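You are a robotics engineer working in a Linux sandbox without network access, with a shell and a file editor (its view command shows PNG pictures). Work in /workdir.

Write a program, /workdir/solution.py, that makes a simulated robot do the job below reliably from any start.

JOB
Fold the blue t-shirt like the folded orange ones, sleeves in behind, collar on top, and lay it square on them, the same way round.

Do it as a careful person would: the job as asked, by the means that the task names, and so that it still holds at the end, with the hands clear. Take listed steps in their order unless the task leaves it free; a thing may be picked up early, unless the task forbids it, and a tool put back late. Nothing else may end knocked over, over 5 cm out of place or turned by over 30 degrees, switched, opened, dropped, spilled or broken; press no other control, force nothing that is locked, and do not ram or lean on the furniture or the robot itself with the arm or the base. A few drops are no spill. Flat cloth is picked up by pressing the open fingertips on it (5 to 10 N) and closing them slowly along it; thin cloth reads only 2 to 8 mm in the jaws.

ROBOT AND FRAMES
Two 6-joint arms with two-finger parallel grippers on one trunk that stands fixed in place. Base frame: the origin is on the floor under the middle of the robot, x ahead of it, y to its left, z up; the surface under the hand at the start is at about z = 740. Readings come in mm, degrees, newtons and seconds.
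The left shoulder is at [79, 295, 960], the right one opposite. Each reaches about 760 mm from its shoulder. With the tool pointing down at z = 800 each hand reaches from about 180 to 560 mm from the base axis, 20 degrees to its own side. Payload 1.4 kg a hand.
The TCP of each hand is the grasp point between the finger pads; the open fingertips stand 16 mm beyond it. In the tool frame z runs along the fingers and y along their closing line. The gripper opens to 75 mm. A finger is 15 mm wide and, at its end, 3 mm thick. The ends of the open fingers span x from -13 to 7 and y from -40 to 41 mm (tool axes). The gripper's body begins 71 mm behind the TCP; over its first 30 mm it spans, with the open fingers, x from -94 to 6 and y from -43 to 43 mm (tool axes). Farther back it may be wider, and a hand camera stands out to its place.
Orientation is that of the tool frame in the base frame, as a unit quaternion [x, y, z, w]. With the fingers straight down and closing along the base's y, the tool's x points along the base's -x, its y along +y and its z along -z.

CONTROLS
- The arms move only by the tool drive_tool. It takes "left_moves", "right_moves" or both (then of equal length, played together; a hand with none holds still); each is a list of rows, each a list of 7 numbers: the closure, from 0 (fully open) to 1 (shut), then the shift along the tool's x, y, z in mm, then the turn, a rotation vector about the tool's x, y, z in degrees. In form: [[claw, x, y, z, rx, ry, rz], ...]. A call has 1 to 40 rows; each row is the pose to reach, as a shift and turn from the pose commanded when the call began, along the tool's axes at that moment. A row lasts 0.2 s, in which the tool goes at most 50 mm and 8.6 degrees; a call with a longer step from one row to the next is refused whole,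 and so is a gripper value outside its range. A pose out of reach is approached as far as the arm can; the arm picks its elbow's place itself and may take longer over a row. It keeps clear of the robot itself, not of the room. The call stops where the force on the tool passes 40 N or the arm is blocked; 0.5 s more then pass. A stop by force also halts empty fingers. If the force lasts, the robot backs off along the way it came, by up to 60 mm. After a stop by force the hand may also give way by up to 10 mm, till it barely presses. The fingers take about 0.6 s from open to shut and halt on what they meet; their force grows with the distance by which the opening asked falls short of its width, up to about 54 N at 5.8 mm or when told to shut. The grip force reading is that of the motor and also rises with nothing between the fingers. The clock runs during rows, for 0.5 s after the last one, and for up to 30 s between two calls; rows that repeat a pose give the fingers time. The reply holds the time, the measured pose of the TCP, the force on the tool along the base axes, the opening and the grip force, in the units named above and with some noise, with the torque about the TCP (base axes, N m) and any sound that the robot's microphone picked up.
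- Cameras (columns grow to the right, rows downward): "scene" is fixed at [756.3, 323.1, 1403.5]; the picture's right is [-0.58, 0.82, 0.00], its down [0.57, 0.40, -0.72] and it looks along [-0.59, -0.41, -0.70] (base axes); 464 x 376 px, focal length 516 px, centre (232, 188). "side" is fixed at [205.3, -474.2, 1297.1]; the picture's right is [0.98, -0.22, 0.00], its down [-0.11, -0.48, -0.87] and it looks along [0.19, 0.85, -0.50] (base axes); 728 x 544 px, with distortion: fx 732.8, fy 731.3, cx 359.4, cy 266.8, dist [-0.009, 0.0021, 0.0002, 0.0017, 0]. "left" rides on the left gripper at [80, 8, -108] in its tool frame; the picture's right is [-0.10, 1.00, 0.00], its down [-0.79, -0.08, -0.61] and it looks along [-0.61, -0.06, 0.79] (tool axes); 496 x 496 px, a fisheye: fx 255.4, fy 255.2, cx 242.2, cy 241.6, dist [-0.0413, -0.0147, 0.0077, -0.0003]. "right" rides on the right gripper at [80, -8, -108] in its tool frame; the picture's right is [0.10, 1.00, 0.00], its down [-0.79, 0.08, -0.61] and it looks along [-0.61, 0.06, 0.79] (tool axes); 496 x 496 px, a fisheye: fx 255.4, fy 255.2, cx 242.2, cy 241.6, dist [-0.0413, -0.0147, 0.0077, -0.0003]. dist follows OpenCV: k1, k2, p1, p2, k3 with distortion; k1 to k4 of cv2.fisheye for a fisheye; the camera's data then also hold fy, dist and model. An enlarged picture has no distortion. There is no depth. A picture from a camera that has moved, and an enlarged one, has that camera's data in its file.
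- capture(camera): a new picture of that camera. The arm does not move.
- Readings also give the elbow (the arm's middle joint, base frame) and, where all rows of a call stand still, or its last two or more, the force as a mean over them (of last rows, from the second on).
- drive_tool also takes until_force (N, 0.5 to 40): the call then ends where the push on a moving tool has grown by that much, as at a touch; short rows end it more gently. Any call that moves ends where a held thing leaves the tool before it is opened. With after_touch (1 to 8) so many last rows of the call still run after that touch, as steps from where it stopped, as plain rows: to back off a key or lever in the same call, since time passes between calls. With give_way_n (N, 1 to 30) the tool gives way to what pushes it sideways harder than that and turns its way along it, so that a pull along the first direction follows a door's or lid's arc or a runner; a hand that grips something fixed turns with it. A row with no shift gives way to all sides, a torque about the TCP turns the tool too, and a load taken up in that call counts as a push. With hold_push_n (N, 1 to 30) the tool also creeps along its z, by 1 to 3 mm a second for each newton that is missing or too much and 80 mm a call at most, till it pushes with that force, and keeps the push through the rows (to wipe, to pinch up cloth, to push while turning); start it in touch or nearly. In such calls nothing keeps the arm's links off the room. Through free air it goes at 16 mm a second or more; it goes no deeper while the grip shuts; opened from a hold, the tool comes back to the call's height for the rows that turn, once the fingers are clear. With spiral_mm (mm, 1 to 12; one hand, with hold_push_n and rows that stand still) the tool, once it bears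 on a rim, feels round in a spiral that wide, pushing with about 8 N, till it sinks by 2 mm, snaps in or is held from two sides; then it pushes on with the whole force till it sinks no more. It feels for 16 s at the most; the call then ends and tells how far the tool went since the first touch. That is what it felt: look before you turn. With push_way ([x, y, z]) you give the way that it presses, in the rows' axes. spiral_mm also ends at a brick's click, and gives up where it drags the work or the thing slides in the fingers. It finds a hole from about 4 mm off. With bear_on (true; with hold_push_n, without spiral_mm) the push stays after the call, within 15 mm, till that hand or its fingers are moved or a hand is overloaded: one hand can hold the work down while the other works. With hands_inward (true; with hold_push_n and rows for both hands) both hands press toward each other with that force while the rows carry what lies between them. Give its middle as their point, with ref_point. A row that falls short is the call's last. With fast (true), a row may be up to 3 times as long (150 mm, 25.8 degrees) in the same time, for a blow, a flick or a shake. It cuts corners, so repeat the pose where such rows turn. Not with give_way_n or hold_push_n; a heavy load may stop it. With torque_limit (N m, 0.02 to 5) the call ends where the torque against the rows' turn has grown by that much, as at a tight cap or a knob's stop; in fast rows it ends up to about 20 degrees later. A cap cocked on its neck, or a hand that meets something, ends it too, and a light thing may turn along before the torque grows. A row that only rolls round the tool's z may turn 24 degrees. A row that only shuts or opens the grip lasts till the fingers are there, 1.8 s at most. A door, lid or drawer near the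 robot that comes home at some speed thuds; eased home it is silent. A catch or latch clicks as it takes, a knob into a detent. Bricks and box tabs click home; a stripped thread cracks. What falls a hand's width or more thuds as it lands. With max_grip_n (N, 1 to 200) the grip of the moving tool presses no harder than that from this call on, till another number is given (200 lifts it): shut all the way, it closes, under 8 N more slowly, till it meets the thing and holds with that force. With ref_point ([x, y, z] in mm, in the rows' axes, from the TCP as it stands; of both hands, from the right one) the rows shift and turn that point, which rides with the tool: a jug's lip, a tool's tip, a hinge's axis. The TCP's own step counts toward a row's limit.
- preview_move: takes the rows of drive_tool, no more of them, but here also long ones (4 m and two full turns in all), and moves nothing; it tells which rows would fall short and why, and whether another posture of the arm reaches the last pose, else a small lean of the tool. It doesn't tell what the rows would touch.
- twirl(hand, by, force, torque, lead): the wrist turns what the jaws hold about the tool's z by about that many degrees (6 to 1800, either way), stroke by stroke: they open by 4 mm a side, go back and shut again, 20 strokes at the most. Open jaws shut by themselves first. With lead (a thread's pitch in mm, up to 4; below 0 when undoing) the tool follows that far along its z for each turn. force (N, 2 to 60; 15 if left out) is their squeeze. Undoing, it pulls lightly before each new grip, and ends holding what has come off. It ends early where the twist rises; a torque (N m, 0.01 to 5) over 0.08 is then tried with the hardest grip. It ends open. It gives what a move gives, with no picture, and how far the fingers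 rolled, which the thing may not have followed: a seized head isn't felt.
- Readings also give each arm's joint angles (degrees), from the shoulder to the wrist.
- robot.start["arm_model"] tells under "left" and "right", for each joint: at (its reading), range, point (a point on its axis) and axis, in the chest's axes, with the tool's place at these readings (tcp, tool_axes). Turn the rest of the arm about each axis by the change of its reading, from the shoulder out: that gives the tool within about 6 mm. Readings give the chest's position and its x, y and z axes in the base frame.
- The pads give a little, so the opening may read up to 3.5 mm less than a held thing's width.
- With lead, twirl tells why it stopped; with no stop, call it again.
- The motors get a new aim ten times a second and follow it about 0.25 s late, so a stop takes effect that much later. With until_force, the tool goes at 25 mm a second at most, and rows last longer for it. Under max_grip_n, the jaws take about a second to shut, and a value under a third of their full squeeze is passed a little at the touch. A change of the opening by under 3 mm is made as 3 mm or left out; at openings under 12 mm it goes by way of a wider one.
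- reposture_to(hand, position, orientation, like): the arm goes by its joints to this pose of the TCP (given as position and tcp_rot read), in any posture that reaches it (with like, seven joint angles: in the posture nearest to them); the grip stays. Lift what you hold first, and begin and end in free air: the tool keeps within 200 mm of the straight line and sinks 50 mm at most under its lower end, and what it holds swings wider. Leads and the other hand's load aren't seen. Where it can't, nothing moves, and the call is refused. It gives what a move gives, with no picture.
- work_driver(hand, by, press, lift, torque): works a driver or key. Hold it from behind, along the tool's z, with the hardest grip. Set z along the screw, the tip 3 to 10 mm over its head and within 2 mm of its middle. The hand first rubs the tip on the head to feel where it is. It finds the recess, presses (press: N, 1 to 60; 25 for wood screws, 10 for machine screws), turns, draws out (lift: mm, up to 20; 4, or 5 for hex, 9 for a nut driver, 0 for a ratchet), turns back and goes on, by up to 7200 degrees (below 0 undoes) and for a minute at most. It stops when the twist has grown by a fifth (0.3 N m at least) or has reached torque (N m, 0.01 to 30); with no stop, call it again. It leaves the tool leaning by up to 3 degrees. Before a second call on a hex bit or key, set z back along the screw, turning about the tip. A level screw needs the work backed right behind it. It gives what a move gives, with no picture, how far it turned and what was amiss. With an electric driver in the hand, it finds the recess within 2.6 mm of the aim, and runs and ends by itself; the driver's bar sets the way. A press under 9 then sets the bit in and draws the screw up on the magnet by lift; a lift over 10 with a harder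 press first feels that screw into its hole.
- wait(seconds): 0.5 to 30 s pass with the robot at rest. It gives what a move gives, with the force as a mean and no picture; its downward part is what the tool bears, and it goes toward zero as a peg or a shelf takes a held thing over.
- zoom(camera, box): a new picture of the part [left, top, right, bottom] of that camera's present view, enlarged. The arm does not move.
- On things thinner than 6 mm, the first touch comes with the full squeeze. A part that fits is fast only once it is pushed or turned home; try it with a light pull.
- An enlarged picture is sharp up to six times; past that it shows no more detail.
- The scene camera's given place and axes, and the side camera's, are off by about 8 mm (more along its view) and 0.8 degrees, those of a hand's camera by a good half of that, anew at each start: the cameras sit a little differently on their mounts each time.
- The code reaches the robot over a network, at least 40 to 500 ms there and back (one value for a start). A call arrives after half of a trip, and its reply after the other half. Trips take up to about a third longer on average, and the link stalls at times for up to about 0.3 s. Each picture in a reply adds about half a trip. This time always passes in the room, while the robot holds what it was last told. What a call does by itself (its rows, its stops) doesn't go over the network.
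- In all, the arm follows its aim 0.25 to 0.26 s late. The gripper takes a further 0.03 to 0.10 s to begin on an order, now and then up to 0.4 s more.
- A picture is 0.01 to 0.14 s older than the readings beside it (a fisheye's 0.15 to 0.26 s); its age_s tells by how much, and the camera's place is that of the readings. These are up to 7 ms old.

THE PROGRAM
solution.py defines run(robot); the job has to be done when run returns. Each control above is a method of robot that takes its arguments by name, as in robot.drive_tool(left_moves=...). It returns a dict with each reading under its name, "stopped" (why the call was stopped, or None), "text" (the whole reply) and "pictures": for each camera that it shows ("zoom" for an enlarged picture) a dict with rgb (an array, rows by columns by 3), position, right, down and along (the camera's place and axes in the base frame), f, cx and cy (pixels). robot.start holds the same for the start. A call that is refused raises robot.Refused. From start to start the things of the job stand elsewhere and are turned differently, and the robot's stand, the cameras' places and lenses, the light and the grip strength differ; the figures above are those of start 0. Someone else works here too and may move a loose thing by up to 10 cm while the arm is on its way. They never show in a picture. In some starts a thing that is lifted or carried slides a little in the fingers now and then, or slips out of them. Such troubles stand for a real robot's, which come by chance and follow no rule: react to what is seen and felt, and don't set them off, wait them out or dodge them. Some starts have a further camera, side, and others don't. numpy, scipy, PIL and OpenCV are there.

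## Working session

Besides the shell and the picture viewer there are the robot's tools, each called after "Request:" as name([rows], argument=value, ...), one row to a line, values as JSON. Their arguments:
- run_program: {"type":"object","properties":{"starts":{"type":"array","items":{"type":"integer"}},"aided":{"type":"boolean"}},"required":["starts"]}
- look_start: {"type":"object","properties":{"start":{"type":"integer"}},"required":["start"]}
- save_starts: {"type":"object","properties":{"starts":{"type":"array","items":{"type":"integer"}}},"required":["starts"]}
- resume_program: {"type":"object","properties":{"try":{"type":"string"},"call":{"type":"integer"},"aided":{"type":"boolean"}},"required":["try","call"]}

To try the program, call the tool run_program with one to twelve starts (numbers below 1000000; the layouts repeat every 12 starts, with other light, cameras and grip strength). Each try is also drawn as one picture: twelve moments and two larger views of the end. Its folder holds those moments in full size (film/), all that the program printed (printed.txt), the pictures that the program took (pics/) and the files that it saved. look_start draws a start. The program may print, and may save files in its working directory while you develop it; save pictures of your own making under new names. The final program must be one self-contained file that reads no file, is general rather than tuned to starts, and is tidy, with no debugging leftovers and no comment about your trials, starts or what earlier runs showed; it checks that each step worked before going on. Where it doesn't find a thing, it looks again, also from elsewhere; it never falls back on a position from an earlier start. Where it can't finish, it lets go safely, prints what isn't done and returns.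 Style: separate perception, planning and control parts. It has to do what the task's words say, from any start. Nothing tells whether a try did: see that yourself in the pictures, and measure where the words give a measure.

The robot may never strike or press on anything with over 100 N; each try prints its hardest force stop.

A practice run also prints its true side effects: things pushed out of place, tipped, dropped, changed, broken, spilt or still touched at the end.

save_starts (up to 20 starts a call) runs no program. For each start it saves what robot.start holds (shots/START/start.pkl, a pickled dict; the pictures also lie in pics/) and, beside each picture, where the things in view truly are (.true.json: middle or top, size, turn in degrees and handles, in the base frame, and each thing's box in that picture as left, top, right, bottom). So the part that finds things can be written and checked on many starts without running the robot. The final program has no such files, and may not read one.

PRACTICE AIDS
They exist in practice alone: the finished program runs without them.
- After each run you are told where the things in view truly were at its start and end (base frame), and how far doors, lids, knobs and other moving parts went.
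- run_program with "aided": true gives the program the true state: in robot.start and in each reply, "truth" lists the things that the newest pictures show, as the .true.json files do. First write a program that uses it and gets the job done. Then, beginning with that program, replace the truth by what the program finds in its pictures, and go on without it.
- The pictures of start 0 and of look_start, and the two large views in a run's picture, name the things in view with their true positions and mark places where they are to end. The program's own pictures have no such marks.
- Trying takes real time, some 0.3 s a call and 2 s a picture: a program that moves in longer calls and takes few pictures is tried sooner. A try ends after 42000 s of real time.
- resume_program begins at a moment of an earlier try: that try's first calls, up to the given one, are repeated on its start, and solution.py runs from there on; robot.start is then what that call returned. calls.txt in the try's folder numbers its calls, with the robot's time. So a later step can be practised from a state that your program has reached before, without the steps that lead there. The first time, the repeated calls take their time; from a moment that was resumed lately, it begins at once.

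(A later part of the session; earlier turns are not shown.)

```bash
cd /workdir; cat solution.py; wc -l src/*.py dev/sol.py; cat dev/trial.py
```

```text
import sys; sys.path.insert(0,'/workdir/dev')
def run(robot):
    import trial; trial.trial(robot,limit=9000)
   181 src/a_base.py
   307 src/b_vision.py
   142 src/c_survey.py
   185 src/c_tshirt.py
   299 src/d_plan.py
   298 src/e_legs.py
   202 src/f_pile.py
   600 src/f_steps.py
    98 src/g_control.py
   384 src/h_job.py
  2696 dev/sol.py
  5392 total
"""dev wrapper: runs the job with logs, drawings and saved states"""
from dbg import *
import sol,glob
from sol import *
from kit import mine
def mosaic(pictures,centre,z,half=380,cell=1.5):
    g=Grid(centre-half,centre+half,cell);best=np.full(g.shape,-1e9);im=np.zeros((*g.shape,3),np.float32)
    for p in pictures:
        px=g.pixels(p,z);ok=sample(~grow(shrink(p.robot(),2),4),px)>.9
        w=np.where(ok,-norm(g.points-p.position[:2])*(1 if p.fisheye is not None else .3),-1e8);u=w>best;im[u]=sample(p.rgb,px)[u];best[u]=w[u]
    im=np.clip(im*1.25,0,255).astype(np.uint8)[...,::-1].transpose(1,0,2)[::-1,::-1].copy()
    return im,lambda P:np.round(g.shape[0]-1-g.to_cells(np.asarray(P)[...,:2])[...,::-1]).astype(np.int32)
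def slim(p): return dict(hand=p.hand,joints=p.joints,rgb=cv2.imencode(".jpg",np.clip(p.rgb,0,255).astype(np.uint8),[cv2.IMWRITE_JPEG_QUALITY,96,cv2.IMWRITE_JPEG_SAMPLING_FACTOR,cv2.IMWRITE_JPEG_SAMPLING_FACTOR_444])[1],cx=p.centre[0],cy=p.centre[1],f=p.focal[0],fy=p.focal[1],dist=p.fisheye,model='fisheye' if p.fisheye is not None else '',position=p.position,axes=p.axes)
def fat(d):
    if d['rgb'].ndim<3: d={**d,'rgb':cv2.imdecode(d['rgb'],1)}
    p=Picture(d['hand'],d,d['joints']);p.position,p.axes=d['position'],d['axes'];return p
def f0(x): return np.round(x).astype(int).tolist()
def rect(r): return f'c{f0(r.centre)} a{r.angle:.1f} L{r.length:.0f} W{r.width:.0f}'
class View:
    "the newest top view, drawn on as plans are made"
    im=None
    @classmethod
    def save(c):
        if c.im is not None: cv2.imwrite(c.name,c.im)
    @classmethod
    def poly(c,P,col=(0,0,255),closed=True):
        if c.im is not None: cv2.polylines(c.im,[c.T(P)],closed,col,1);c.save()
    @classmethod
    def mark(c,p,t='',col=(0,255,0)):
        if c.im is not None: q=tuple(c.T(p).tolist());cv2.circle(c.im,q,3,col,-1);cv2.putText(c.im,t,(q[0]+5,q[1]-3),0,.45,col,1);c.save()
    @classmethod
    def text(c,t):
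        if c.im is not None: c.line+=16;cv2.putText(c.im,t,(4,c.line),0,.5,(0,0,0),3);cv2.putText(c.im,t,(4,c.line),0,.5,(255,255,255),1);c.save()
_Survey=sol.Survey
class Survey(_Survey):
    def __init__(s,pictures,*a): super().__init__(pictures,*a);s.pictures=pictures
sol.Survey=Survey
def wrapfn(owner,name,after):
    old=getattr(owner,name)
    def new(*a,**k): t=time.time();r=old(*a,**k);after(r,*a,**k);return r
    setattr(owner,name,new)
def said(*a): log('>>',*a)
def _lie(r,s,survey,laid):
    said('lie score',round(s.spread.score),'origin',f0(s.spread.origin),'angle',round(s.spread.angle),'wings',round(s.wing(1),2),round(s.wing(-1),2),'face',survey.face_up);View.poly(s.spread.on_table(SHIRT));View.text(f'fit {s.spread.score:.0f}')
wrapfn(sol.Lie,'__init__',_lie)
def _spreading(r,s,lie,holds,start):
    if not r: return said('NO HOLD')
    holds=sorted(holds,key=lambda h:h.cost);h,poses,lay=r;col=h.collar;said('HOLD',h.kind,round(h.cost,1),'rank',[x.cost for x in holds].index(h.cost),'up',round(float(h.upright),1),[s.collar_hand[0]],'gap',round(norm(h.spots[0]-h.spots[1])),'slack',True,'lay',f0(lay.span.middle),lay.span.angle,round(lay.travel),round(lay.cost,1),col,'| first',[(x.kind,round(float(x.cost),1)) for x in holds[:5]]);View.text(f'{h.kind} {h.cost:.1f} {col or ""} {lay.travel:.0f}')
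wrapfn(sol.Planner,'spreading',_spreading)
wrapfn(sol.Planner,'packet_lay',lambda r,*a:said('packet lay',f0(r.span.middle),r.span.angle,round(r.travel),round(r.cost,1),f0(r.span.yaws)))

wrapfn(_Survey,'box',lambda r,s,up:(said('box',rect(r),'ragged',round(r.outside(s.outline).max()),round(r.outside(s.outline).min())),View.poly(r.corners(),(0,255,255)),View.text(rect(r))))
wrapfn(_Survey,'frame',lambda r,s,up:said('frame',rect(r)))
wrapfn(sol.Planner,'pile_lay',lambda r,*a:said('pile lay',f0(r[0].span.middle),round(float(r[0].span.angle)),round(r[0].span.gap),round(r[1])))
def prof(S,B): return [round(np.ptp(S.shape.stretch(B.point(a*B.length,0),left_of(B.along)))) for a in(-.42,-.2,0,.2,.38)]
def _flaw(name):
    def f(r,S,B,*a): said(name,round(float(r),2),'w',prof(S,B),'bounds',f0(S.bounds(B)),'out',round(B.outside(S.outline).max()),'fill',round(S.area/np.ptp(S.bounds(B),axis=0).prod(),2),'print',f0(B.local(S.print_centre)),'crease',round(S.crease_area(B.point(B.length/2,0))));View.text(f'{name} {r:.2f}')
    wrapfn(sol,name,f)
for n in('strip_flaw','packet_flaw','stack_flaw'): _flaw(n)
class Trial(Job):
    def __init__(s,robot):
        super().__init__(robot);s.robot=robot;s.k=0;s.step='start'
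    def survey(s,poses,colour,heights):
        S=super().survey(poses,colour,heights);s.k+=1;b=blue(s.robot.truth);tag=f'{s.k:02d}_{s.step}_{colour.__name__}'
        pickle.dump(dict(pictures=[slim(p) for p in S.pictures],table=s.calibration.table,heights=heights,truth=s.robot.truth,pile=s.space.pile,laid=s.laid,yaw=bearing(mine(s.calibration,[1,0,0])),call=s.robot.n),open(f'look_{tag}.pkl','wb'))
        small=heights!=FLAT and s.step!='halve'
        View.im,View.T=mosaic(S.pictures,S.centre if S.found else np.array([450,0.]),TABLE_Z+heights[-1],*((200,.8) if small else (375,1.5)));View.name=f'top_{tag}.png';View.line=0;View.text(f's{start_no()} {tag}')
        if S.found: View.poly(S.outline,(255,255,255))
        if colour is Picture.blue:
            if s.space.pile: View.poly(s.space.pile.corners(),(0,128,255))
            if b and 'own_corners' in b:
                for p,n in zip(b['own_corners']+[b['neck']],['H0','H1','S0','S1','N']): View.mark(mine(s.calibration,p),n,(0,255,255))
        said('LOOK',tag,'area',int(S.area),'print',int(S.print_area),'cut',S.cut_off,'centre',f0(S.centre) if S.found else None,{k:v for k,v in (b or {}).items() if k in('lies_open','top_z')+(() if heights==FLAT else('corners',))})
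        if heights not in(FLAT,FOLDED): said('truth',[(t['name'][:8],f0(mine(s.calibration,t['centre'])),t.get('yaw'),t.get('tilt')) for t in s.robot.seen if 'shirt' in t['name']])
        return S
    def pinch(s,poses,*a):
        for h,p in poses.items(): View.mark(p,h[0].upper())
        try: super().pinch(poses,*a)
        finally: said('pinch',*[(h[0],f0(p[[0,1,3,4]]),'err',f0((s.arms.pose(h)-p)[:3]),s.arms.opening(h)) for h,p in poses.items()])
    def pull_taut(s,span,height): r=super().pull_taut(span,height);said('taut',round(span.gap),'->',round(r));return r
    def tow(s,t):
        said('tow',t.hand,[(f0(p),round(h),round(float(w))) for p,h,w in t.stops]);View.poly(np.array([p for p,_,_ in t.stops]),(0,255,0),False);super().tow(t)
    def shove(s,t):
        said('shove',t.pusher,'from',rect(s.space.pile),'to',rect(t.end),'goal',rect(t.goal),f0(t.poses[0]),f0(t.poses[-1]));View.poly(t.poses,(0,255,0),False);super().shove(t)
    def look_at_pile(s,*a): super().look_at_pile(*a);said('pile',rect(s.space.pile),'slip',f0(s.slip))
    def set_down(s): said('SET DOWN',traceback.format_exc(limit=-2));super().set_down()
    def store(s,name):
        d={k:v for k,v in s.__dict__.items() if k not in('arms','robot','planner','space','store')};d.update(aims=s.arms.aims,row=s.arms.row,pile=s.space.pile,next=name)
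        pickle.dump(d,open(f'state_{s.robot.n:03d}_{name}.pkl','wb'))
def stepper(name):
    def step(s,*a):
        if not a or name=='spread': s.store(name)
        s.step=name;said('STEP',name,'call',s.robot.n,'t',s.arms.reply['time_s']);return getattr(Job,name)(s,*a)
    step.__name__=name;setattr(Trial,name,step)
for n in ('fetch','spread','tuck','halve','stack','inspect','restore'): stepper(n)
class Timeout(BaseException): pass
def trial(robot,state=None,limit=7200,cls=None):
    robot=Spy(robot)
    if state: robot.start={**robot.start,'pictures':pickle.load(open('/workdir/shots/0/start.pkl','rb'))['pictures']}
    job=(cls or Trial)(robot);sol.print=lambda *a:said('PRINT',*a);t0=time.time();store=job.store
    def timed(name):
        store(name)
        if time.time()-t0>limit*(1 if len(glob.glob(os.getcwd().split('_start')[0]+'_start*/done.txt'))<10 else .7) and name in('spread','fetch'): raise Timeout
    job.store=timed
    try:
        if state:
            d=pickle.load(open(f'/workdir/runs/{state}.pkl','rb'));job.calibration=job.arms.calibration=job.space.calibration=d.pop('calibration')
            job.arms.aims,job.arms.row,job.space.pile,first=(d.pop(k) for k in('aims','row','pile','next'));job.__dict__.update(d);job.laid=job.laid if hasattr(job.laid,'ends') else None;job.pile_home=job.pile_home or job.space.pile;job.planner=Planner(job.space,job.pile_home);robot.n=int(state.split('state_')[1][:3])
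            job.go_on(getattr(job,first))
        else: job.do()
        said('DONE',job.undone,job.pile_astray)
    except Timeout: said('TIMEOUT')
    except Exception: said('FAILED',traceback.format_exc())
    open('done.txt','w');said('END',robot.truth);print(open('log.txt').read().count('STEP'),'steps',[l for l in open('log.txt') if l.startswith('>> ') and l[3:7] in('DONE','TIME','FAIL')])
_rows=sol.Route.rows
def rows(s):
    try: return _rows(s)
    except Unreachable:
        least,P=s._bend();m=s.space.margins(P);m[~np.array(s.slack).any((1,2))]=9;k,j=np.unravel_index(m.argmin(),m.shape)
        t=f"NO ROOM point {k}/{len(P)} {[h+n for h in 'LR' for n in ('1','2','3','4','5','6','body','below')][j] if j<16 else 'arms'} {least:.1f} {f0(P[k])} from {f0(P[0])} to {f0(P[-1])}"
        (said if 'runs' in os.getcwd() else print)(t);raise
sol.Route.rows=rows
_add_lay=sol.add_lay
def add_lay(route,span,travel,hang,rest,*a,**k):
    if span.toes is not None: said('lay start',[f0(p) for p in span.moved(travel).poses(route.space,hang).values()],'held',f0(span.tilts),'toes',f0(span.toes),'skews',f0(span.skews),'end',[f0(p) for p in span.poses(route.space,rest).values()])
    _add_lay(route,span,travel,hang,rest,*a,**k)
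sol.add_lay=add_lay
```

```bash
cd /workdir; cat src/h_job.py
```

```text
# ======================================================================================
# The job. Each step looks whether the one before it worked, acts, and names the step that follows.
# ======================================================================================

MAX_STEPS = 66  # after so many the shirt is not spread again
LAST_STEPS = 14  # so many more may finish what is begun
STEPS_TO_REFOLD = 12
FLARE = 8.0  # by so much the folded shirt can be made narrower as it is carried to the pile
LIGHT_PULL = 30.0  # by so much the hands aim beyond the length of the cloth that they lay out
FOUR_LAYERS = 4.9  # the least that they read in the jaws
SKIM = 2.5  # how much higher than where it has pressed on the table a hand pushes the pile
MOST_SLIP = 12.0  # of the upper orange shirt on the lower
PILE_RIM = np.array([6.0, 8.0])  # by so much the rounded pile is longer and wider than it looks


class Job:
    def __init__(self, robot):
        self.calibration = Calibration(robot.start)
        self.arms = Arms(robot, self.calibration)
        self.space = self.arms.space
        self.planner = self.laid = self.stacked = self.shoved = None
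        self.pile_home = self.print_home = self.slip = None
        self.whereabouts = np.array([450.0, 0.0])
        self.random = np.random.default_rng(0)
        self.creep = FOLD_CREEP
        self.steps = self.lays = self.squarings = 0
        self.tried, self.balked, self.pushed, self.pile_seen = [], [], False, False
        self.undone = "the blue shirt is not folded"

    def do(self):
        self.get_bearings()
        self.go_on(self.spread)
        if self.pile_astray:
            self.steps = MAX_STEPS
            self.go_on(self.restore)

    def go_on(self, step):
        """Take step after step. One that fails is tried again with more care, and at last given up for another."""
        resorts = {self.spread: (3, self.fetch), self.stack: (6, self.spread), self.inspect: (3, self.restore),
                   self.restore: (6, self.begin_again)}
        failures = 0
        while step and self.steps < MAX_STEPS + LAST_STEPS * (step not in (self.fetch, self.spread)):
            self.steps += 0.4 if step in (self.stack, self.restore) else 1
            self.space.caution = 7.0 * (failures % 3)
            try:
                step, failures = step(), 0
            except (Failure, ValueError, self.arms.robot.Refused) as trouble:
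                print(f"{step.__name__}: {trouble}")
                self.set_down()
                patience, resort = resorts.get(step, (3, self.spread))
                step, failures = (step, failures + 1) if failures + 1 < patience else (resort, 0)

    @property
    def tolerance(self):
        """How large a flaw is let pass on the way: more as the chances to do better run out."""
        return np.interp(self.steps, [MAX_STEPS / 3, MAX_STEPS], [1.0, 1.3])

    @property
    def pattern(self):
        """The size of a folded shirt. The pile looks larger than that if it is seen aslant or has been sheared."""
        return min(self.pile_home, self.space.pile, key=lambda pile: pile.length * pile.width)

    def varied(self, hold):
        """The hold at a cost that keeps the job from going round in circles."""
        if hold.kind == "outline":
            return replace(hold, cost=hold.cost + np.clip(0.1 * (len(self.tried) - 5), 0, 0.5) * self.random.uniform(-1, 1))
        return replace(hold, cost=hold.cost + 0.6 * max(self.tried[-5:].count(hold.kind) - 1, 0))

    # ---- Looking ----

    def take_pictures(self, poses):
        with self.arms.route() as route:
            route.swing({hand: poses.get(hand, survey_pose(hand, self.whereabouts)) for hand in HANDS}, QUICK)
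            route.pause(2)
        return [self.arms.picture(hand) for hand in poses]

    def sweep(self):
        return [picture for joints in SWEEP
                for picture in self.take_pictures({hand: pose_at(hand, np.array(joints, float)) for hand in HANDS})]

    def search(self, colour, heights, pictures=None):
        """Roughly where the garment of this colour is, from the picture of a sweep that shows it best."""
        surveys = [Survey([picture], self.calibration.table, colour, heights) for picture in pictures or self.sweep()]
        found = [survey for survey in surveys if survey.found]
        if not found:
            raise Failure(f"nothing {colour.__name__} is on the table")
        return max(found, key=lambda survey: survey.plumpness + 0.3 * survey.face_up).centre

    def get_bearings(self):
        pictures = self.sweep()
        if self.calibration.fit(pictures) < 0.6 and self.calibration.fit(self.sweep()) < 0.4:
            raise Failure("the table's edges are not clear")
        self.arms.take_bearings()
        pictures = [self.calibration.locate(picture) for picture in pictures]
        self.whereabouts = self.search(Picture.blue, FLAT, pictures)
        self.look_at_pile(self.search(Picture.orange, PILED, pictures))

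    def survey(self, poses, colour, heights):
        pictures = self.take_pictures(poses)
        survey = Survey(pictures, self.calibration.table, colour, heights)
        if survey.found:
            outline = at_height(survey.outline, heights[-1])
            pictures = [self.arms.picture(picture.hand, picture.box_around(outline)) for picture in pictures]
            survey = Survey(pictures, self.calibration.table, colour, heights)
        return survey

    def overlook(self, place):
        near = min(HANDS, key=lambda hand: norm(place - shoulder(hand)[:2]))
        return {near: overlook_pose(self.space, near, place)}

    def note_pile(self, pile):
        """The pile is seen to stand here. A way of shoving that has hardly moved it is remembered."""
        if self.shoved and norm(pile.centre - self.shoved.pile.centre) < self.shoved.stroke / 2 - 15:
            self.balked.append(self.shoved.pusher)
        self.space.pile, self.shoved, self.pile_seen = pile, None, True
        self.pile_home = self.pile_home if self.pushed else pile
        self.planner = Planner(self.space, self.pile_home, self.balked)

    def look_at_pile(self, place):
        for _ in range(3):
            survey = self.survey(self.overlook(place), Picture.orange, PILED)
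            if survey.found and survey.face_up and (not survey.cut_off or norm(survey.centre - place) < 25):
                seen = Rectangle.around(survey.outline).facing(survey.centre - survey.print_centre)
                self.print_home = self.print_home if self.pushed else seen.local(survey.print_centre)
                self.slip = 2 * (seen.local(survey.print_centre) - self.print_home)
                return self.note_pile(Rectangle(seen.centre, seen.angle, *PILE_RIM + [seen.length, seen.width]))
            place = survey.centre if survey.found else self.search(Picture.orange, PILED)
        raise Failure("the pile of orange shirts was not found")

    def look_at_shirt(self, heights=FLAT):
        for attempt in range(3):
            poses = {} if heights == STACKED else {hand: survey_pose(hand, self.whereabouts) for hand in HANDS}
            if attempt == 1 or not poses:
                poses.update(self.overlook(self.whereabouts))
            survey = self.survey(poses, Picture.blue, heights)
            self.whereabouts = survey.centre if survey.found else self.search(Picture.blue, FLAT)
            if survey.found and (attempt == 2 or not survey.cut_off):
                return survey
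        raise Failure("the blue shirt was not found")

    # ---- Handling ----

    def pinch(self, poses, width, slide=(0.0, 0.0)):
        with self.arms.route() as route:
            add_pinch(route, poses, width, slide)
        if not all(self.arms.holds_cloth(hand) for hand in poses):
            raise Failure("a pinch came up empty")

    def pinch_through(self, poses):
        """Pinch the strip, and once more where the jaws have missed the side that is folded in."""
        self.pinch(poses, WIDE)
        thin = [hand for hand in HANDS if self.arms.opening(hand) < FOUR_LAYERS]
        if thin:
            with contextlib.suppress(Unreachable), self.arms.route() as route:
                add_second_bite(route, thin)

    def pull_taut(self, span, height):
        """Spread the hands till they lag behind their aim; returns the gap to aim at for a light pull. The cloth
        stretches by about as much as the arms lag."""
        lag = 0.0
        with contextlib.suppress(Unreachable):
            while lag < 20 and span.gap < 600:
                with self.arms.route() as route:
                    route.move(span.moved(wider=55).poses(self.space, height), BRISK)
                    route.pause(1)
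                span = span.moved(wider=55)
                lag = span.gap - norm(self.arms.pose("left")[:3] - self.arms.pose("right")[:3])
        return span.gap - max(2 * lag - LIGHT_PULL, 0)

    def tow(self, tow):
        self.pinch({tow.hand: tow.pose}, NARROW, -(GRIP - 3) * heading(tow.stops[0][2]))
        with self.arms.route() as route:
            add_tow(route, tow.hand, tow.stops)
        self.whereabouts = tow.stops[-1][0] - 100 * heading(tow.stops[-1][2])

    def shove(self, shove):
        """Feel for the table beside the pile and push along it; or drag the pile by its top, more firmly after each slip."""
        hand, rise, self.shoved = shove.pusher.hand, 0.0, shove
        if isinstance(shove.pusher, Pusher):
            with self.arms.route() as route:
                add_probe(route, hand, backed(shove.poses[0]), shove.pusher.width)
            add_legs, rise = add_shove, np.clip(self.arms.pose(hand)[2] - TABLE_Z, -14, 12) + SKIM
        else:
            slips = sum(isinstance(pusher, Dragger) for pusher in self.balked)
            add_legs = functools.partial(add_drag, force=min(DRAG_FORCE + 2 * slips, 11.0))
        self.space.pile, self.pushed, self.pile_seen = None, True, False
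        try:
            with self.arms.route(rise) as route:
                add_legs(route, hand, shove.poses)
        finally:
            self.space.pile = shove.end

    def set_down(self):
        """After a mishap: lay on the table whatever still hangs from the hands, open the jaws and lift them."""
        for attempt in range(4):
            self.arms.take_bearings()
            holding = [hand for hand in HANDS if self.arms.holds_cloth(hand) and self.arms.pose(hand)[2] > TABLE_Z + 100]
            try:
                with self.arms.route() as route:
                    route.jaws([hand for hand in HANDS if hand not in holding], OPENING)
                    route.pause(2)
                    if len(holding) == 2 and attempt == 0:
                        add_plain_lay(route, self.planner.home)
                    elif holding:
                        add_lowering(route, holding[-1], self.planner.home.span)
                    add_retreat(route, 30.0 * attempt)
                if holding:
                    self.laid, self.whereabouts = None, self.planner.home.span.moved(150).middle
                return
            except Failure as trouble:
                print(f"letting go: {trouble}")
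        self.arms.open_jaws()

    @property
    def pile_astray(self):
        return self.pushed and misplacement(self.space.pile, self.pile_home) > 1.5

    # ---- Steps ----

    def fetch(self, survey=None):
        """One hand takes the shirt by a corner and lays it where both hands reach it."""
        hand, pose = self.planner.fetching(survey or self.look_at_shirt(STACKED if self.stacked else FLAT))
        self.laid, self.stacked, self.pile_seen = None, None, self.pile_seen and not self.stacked
        self.undone, self.whereabouts = "the blue shirt is not folded", self.planner.home.span.moved(70).middle
        with self.arms.route() as route:
            route.move({OTHER[hand]: parked(OTHER[hand])}, QUICK)
        self.pinch({hand: pose}, WIDE)
        with self.arms.route() as route:
            route.shift([hand], [0, 0, 60], BRISK)
            add_lowering(route, hand, self.planner.home.span)
        return self.spread

    def spread(self, survey=None):
        """Hang the shirt from both hands, shake it and lay it out; from a fold line, this makes the first long fold."""
        if not self.pile_seen:
            self.look_at_pile(self.space.pile.centre)
        survey = survey or self.look_at_shirt()
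        if self.space.pile.outside(survey.outline).min() < -25:
            return self.fetch(survey)
        shoves = self.planner.clearing(Rectangle.around(survey.outline))
        if shoves:
            self.shove(shoves[0])
            return self.spread
        lie = Lie(survey, self.laid)
        plan = self.planner.spreading(lie, [self.varied(hold) for hold in possible_holds(lie, self.laid, self.creep)], self.arms.row)
        if not plan:
            return self.fetch(survey)
        hold, poses, lay = plan
        self.tried.append(hold.kind)
        self.pinch(poses, hold.width)
        counts = 1 + self.laid.times_held(hold.spots) if self.laid else (1, 1)
        thicknesses, height = [self.arms.opening(hand) for hand in HANDS], hold.hang + 70
        with self.arms.route() as route:
            hanging = add_hanging(route, lay, height)
        self.laid, gap = None, self.pull_taut(hanging, height)
        hanging, lay = replace(hanging, gap=gap - 10), self.planner.widened(lay, hold, gap, self.arms.row)
        with contextlib.suppress(Unreachable), self.arms.route() as route:
            route.move(hanging.poses(self.space, height), BRISK)
            add_shakes(route, hanging, height)
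        with self.arms.route() as route:
            add_spreading(route, lay, hold)
        self.laid = Laid(hold.kind, [lay.span.place(hand) for hand in HANDS], thicknesses,
                         np.sign(lay.travel) * heading(lay.span.angle), counts)
        self.whereabouts = lay.span.moved(0.45 * lay.travel).middle
        return self.tuck if hold.collar else self.spread

    def tuck(self):
        """Fold the second side in behind, which leaves a strip."""
        survey = self.look_at_shirt()
        off, fold = second_fold(Lie(survey, self.laid), self.tolerance)
        self.creep = np.clip(self.creep - 0.5 * off, FOLD_CREEP - 20, FOLD_CREEP + 20)
        if fold is None:
            return self.spread(survey)
        poses, way = self.planner.tucking(*fold)
        self.pinch(poses, NARROW, GRIP * fold[1])
        with self.arms.route() as route:
            add_tuck(route, Span.held_by(poses), way)
        self.laid, self.tried = None, []
        return self.halve

    def halve(self):
        """Lift the strip by its middle and lay it with the lower half underneath."""
        survey = self.look_at_shirt(FOLDED)
        strip = survey.face_up and survey.frame(survey.print_centre - survey.centre)
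        if not strip or strip_flaw(survey, strip) > self.tolerance:
            return self.spread(survey)
        waist = cross_section(survey, strip, strip.length / 2 - FOLDED_LENGTH * min(strip.length / 462, 1))
        plan = self.planner.halving(waist.moved(wider=-2 * SIDE_INSET), strip.width + 15, self.arms.row)
        if not plan:
            self.tow(self.planner.haul(strip, (0, 180), lambda moved: self.planner.halving_cost(moved.centre, moved.angle)))
            return self.halve
        poses, lay = plan
        self.pinch_through(poses)
        with self.arms.route() as route:
            add_halving(route, lay)
        self.whereabouts, self.lays = lay.span.moved(HALF_HANG / 2).middle, 0
        return self.stack

    def stack(self):
        """Push the pile to where both hands reach over it, square it up and lay the folded shirt on it."""
        survey = self.look_at_shirt(FOLDED)
        packet = survey.face_up and survey.frame(survey.centre - survey.print_centre)
        if not packet or not self.worth_laying(survey, packet):
            return self.spread(survey)
        self.undone = "the folded blue shirt is not on the pile"
        self.look_at_pile(self.space.pile.centre)
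        shoves = self.planner.berthing(packet)
        if shoves:
            self.shove(shoves[0])
        elif norm(self.slip) > MOST_SLIP + 2 * self.squarings:
            self.squarings += 1
            self.shove(self.planner.squaring(self.slip))
        else:
            return self.lay_on_pile(survey, packet)
        return self.stack

    def worth_laying(self, survey, packet):
        return packet_flaw(survey, packet, replace(self.pattern, width=self.pattern.width + FLARE)) < 1.3 * self.tolerance

    def lay_on_pile(self, survey, packet):
        fold, chest = (cross_section(survey, packet, along - packet.length / 2) for along in (GRIP + 8, 175))
        poses = self.planner.stacking(fold.moved(wider=-2 * SIDE_INSET))
        self.pinch(poses, NARROW, (GRIP - 3) * packet.along)
        held = Span.held_by({hand: self.arms.pose(hand) for hand in HANDS})
        held = replace(held, floor=self.space.ground(packet.centre), toes=stacking_toes(held, chest.gap))
        self.stacked = None
        with self.arms.route() as route:
            add_stacking(route, held, *self.planner.pile_lay(packet, held))
        self.lays += 1
        return self.inspect

    def look_at_stack(self):
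        """See the shirt on the pile; the pile under it has moved as the shirt has."""
        self.whereabouts = self.space.pile.centre
        survey = self.look_at_shirt(STACKED)
        packet = survey.frame(self.space.pile.along)
        self.stacked = self.stacked or (self.space.pile, packet)
        self.note_pile(self.stacked[0].carried(self.stacked[1], packet))
        return survey, packet

    def inspect(self):
        """See whether the shirt is neat and lies square on the pile; if it is only askew or flared, lay it again."""
        survey, packet = self.look_at_stack()
        if not survey.face_up or packet_flaw(survey, packet, self.pattern) > 1:
            self.undone = "the blue shirt is not neatly folded"
        elif stack_flaw(survey, self.space.pile) > 1:
            self.undone = "the blue shirt does not lie square on the pile"
        else:
            self.undone = None
        if self.undone and self.lays < 3 and survey.face_up and self.worth_laying(survey, packet):
            return self.lay_on_pile(survey, packet)
        return self.restore

    def restore(self):
        """Push the pile back to where it stood."""
        if self.stacked:
            garment = None
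            self.look_at_stack()
        else:
            garment = Rectangle.around(self.look_at_shirt().outline)
            self.look_at_pile(self.space.pile.centre)
        shoves = self.pushed and self.planner.homing(garment)
        if shoves:
            self.shove(shoves[0])
            return self.restore
        return self.begin_again()

    def begin_again(self):
        """If the shirt on the pile will not do, take it off and fold it anew."""
        return self.fetch if self.undone and self.steps < MAX_STEPS - STEPS_TO_REFOLD else None


def run(robot):
    job = Job(robot)
    try:
        job.do()
    except (Failure, robot.Refused) as trouble:
        print(f"Gave up: {trouble}")
    job.set_down()
    print(f"Not done: {job.undone}." if job.undone else "The blue shirt lies folded on the pile.")
    if job.pile_astray:
        print("Not done: the pile is not back where it stood.")
```

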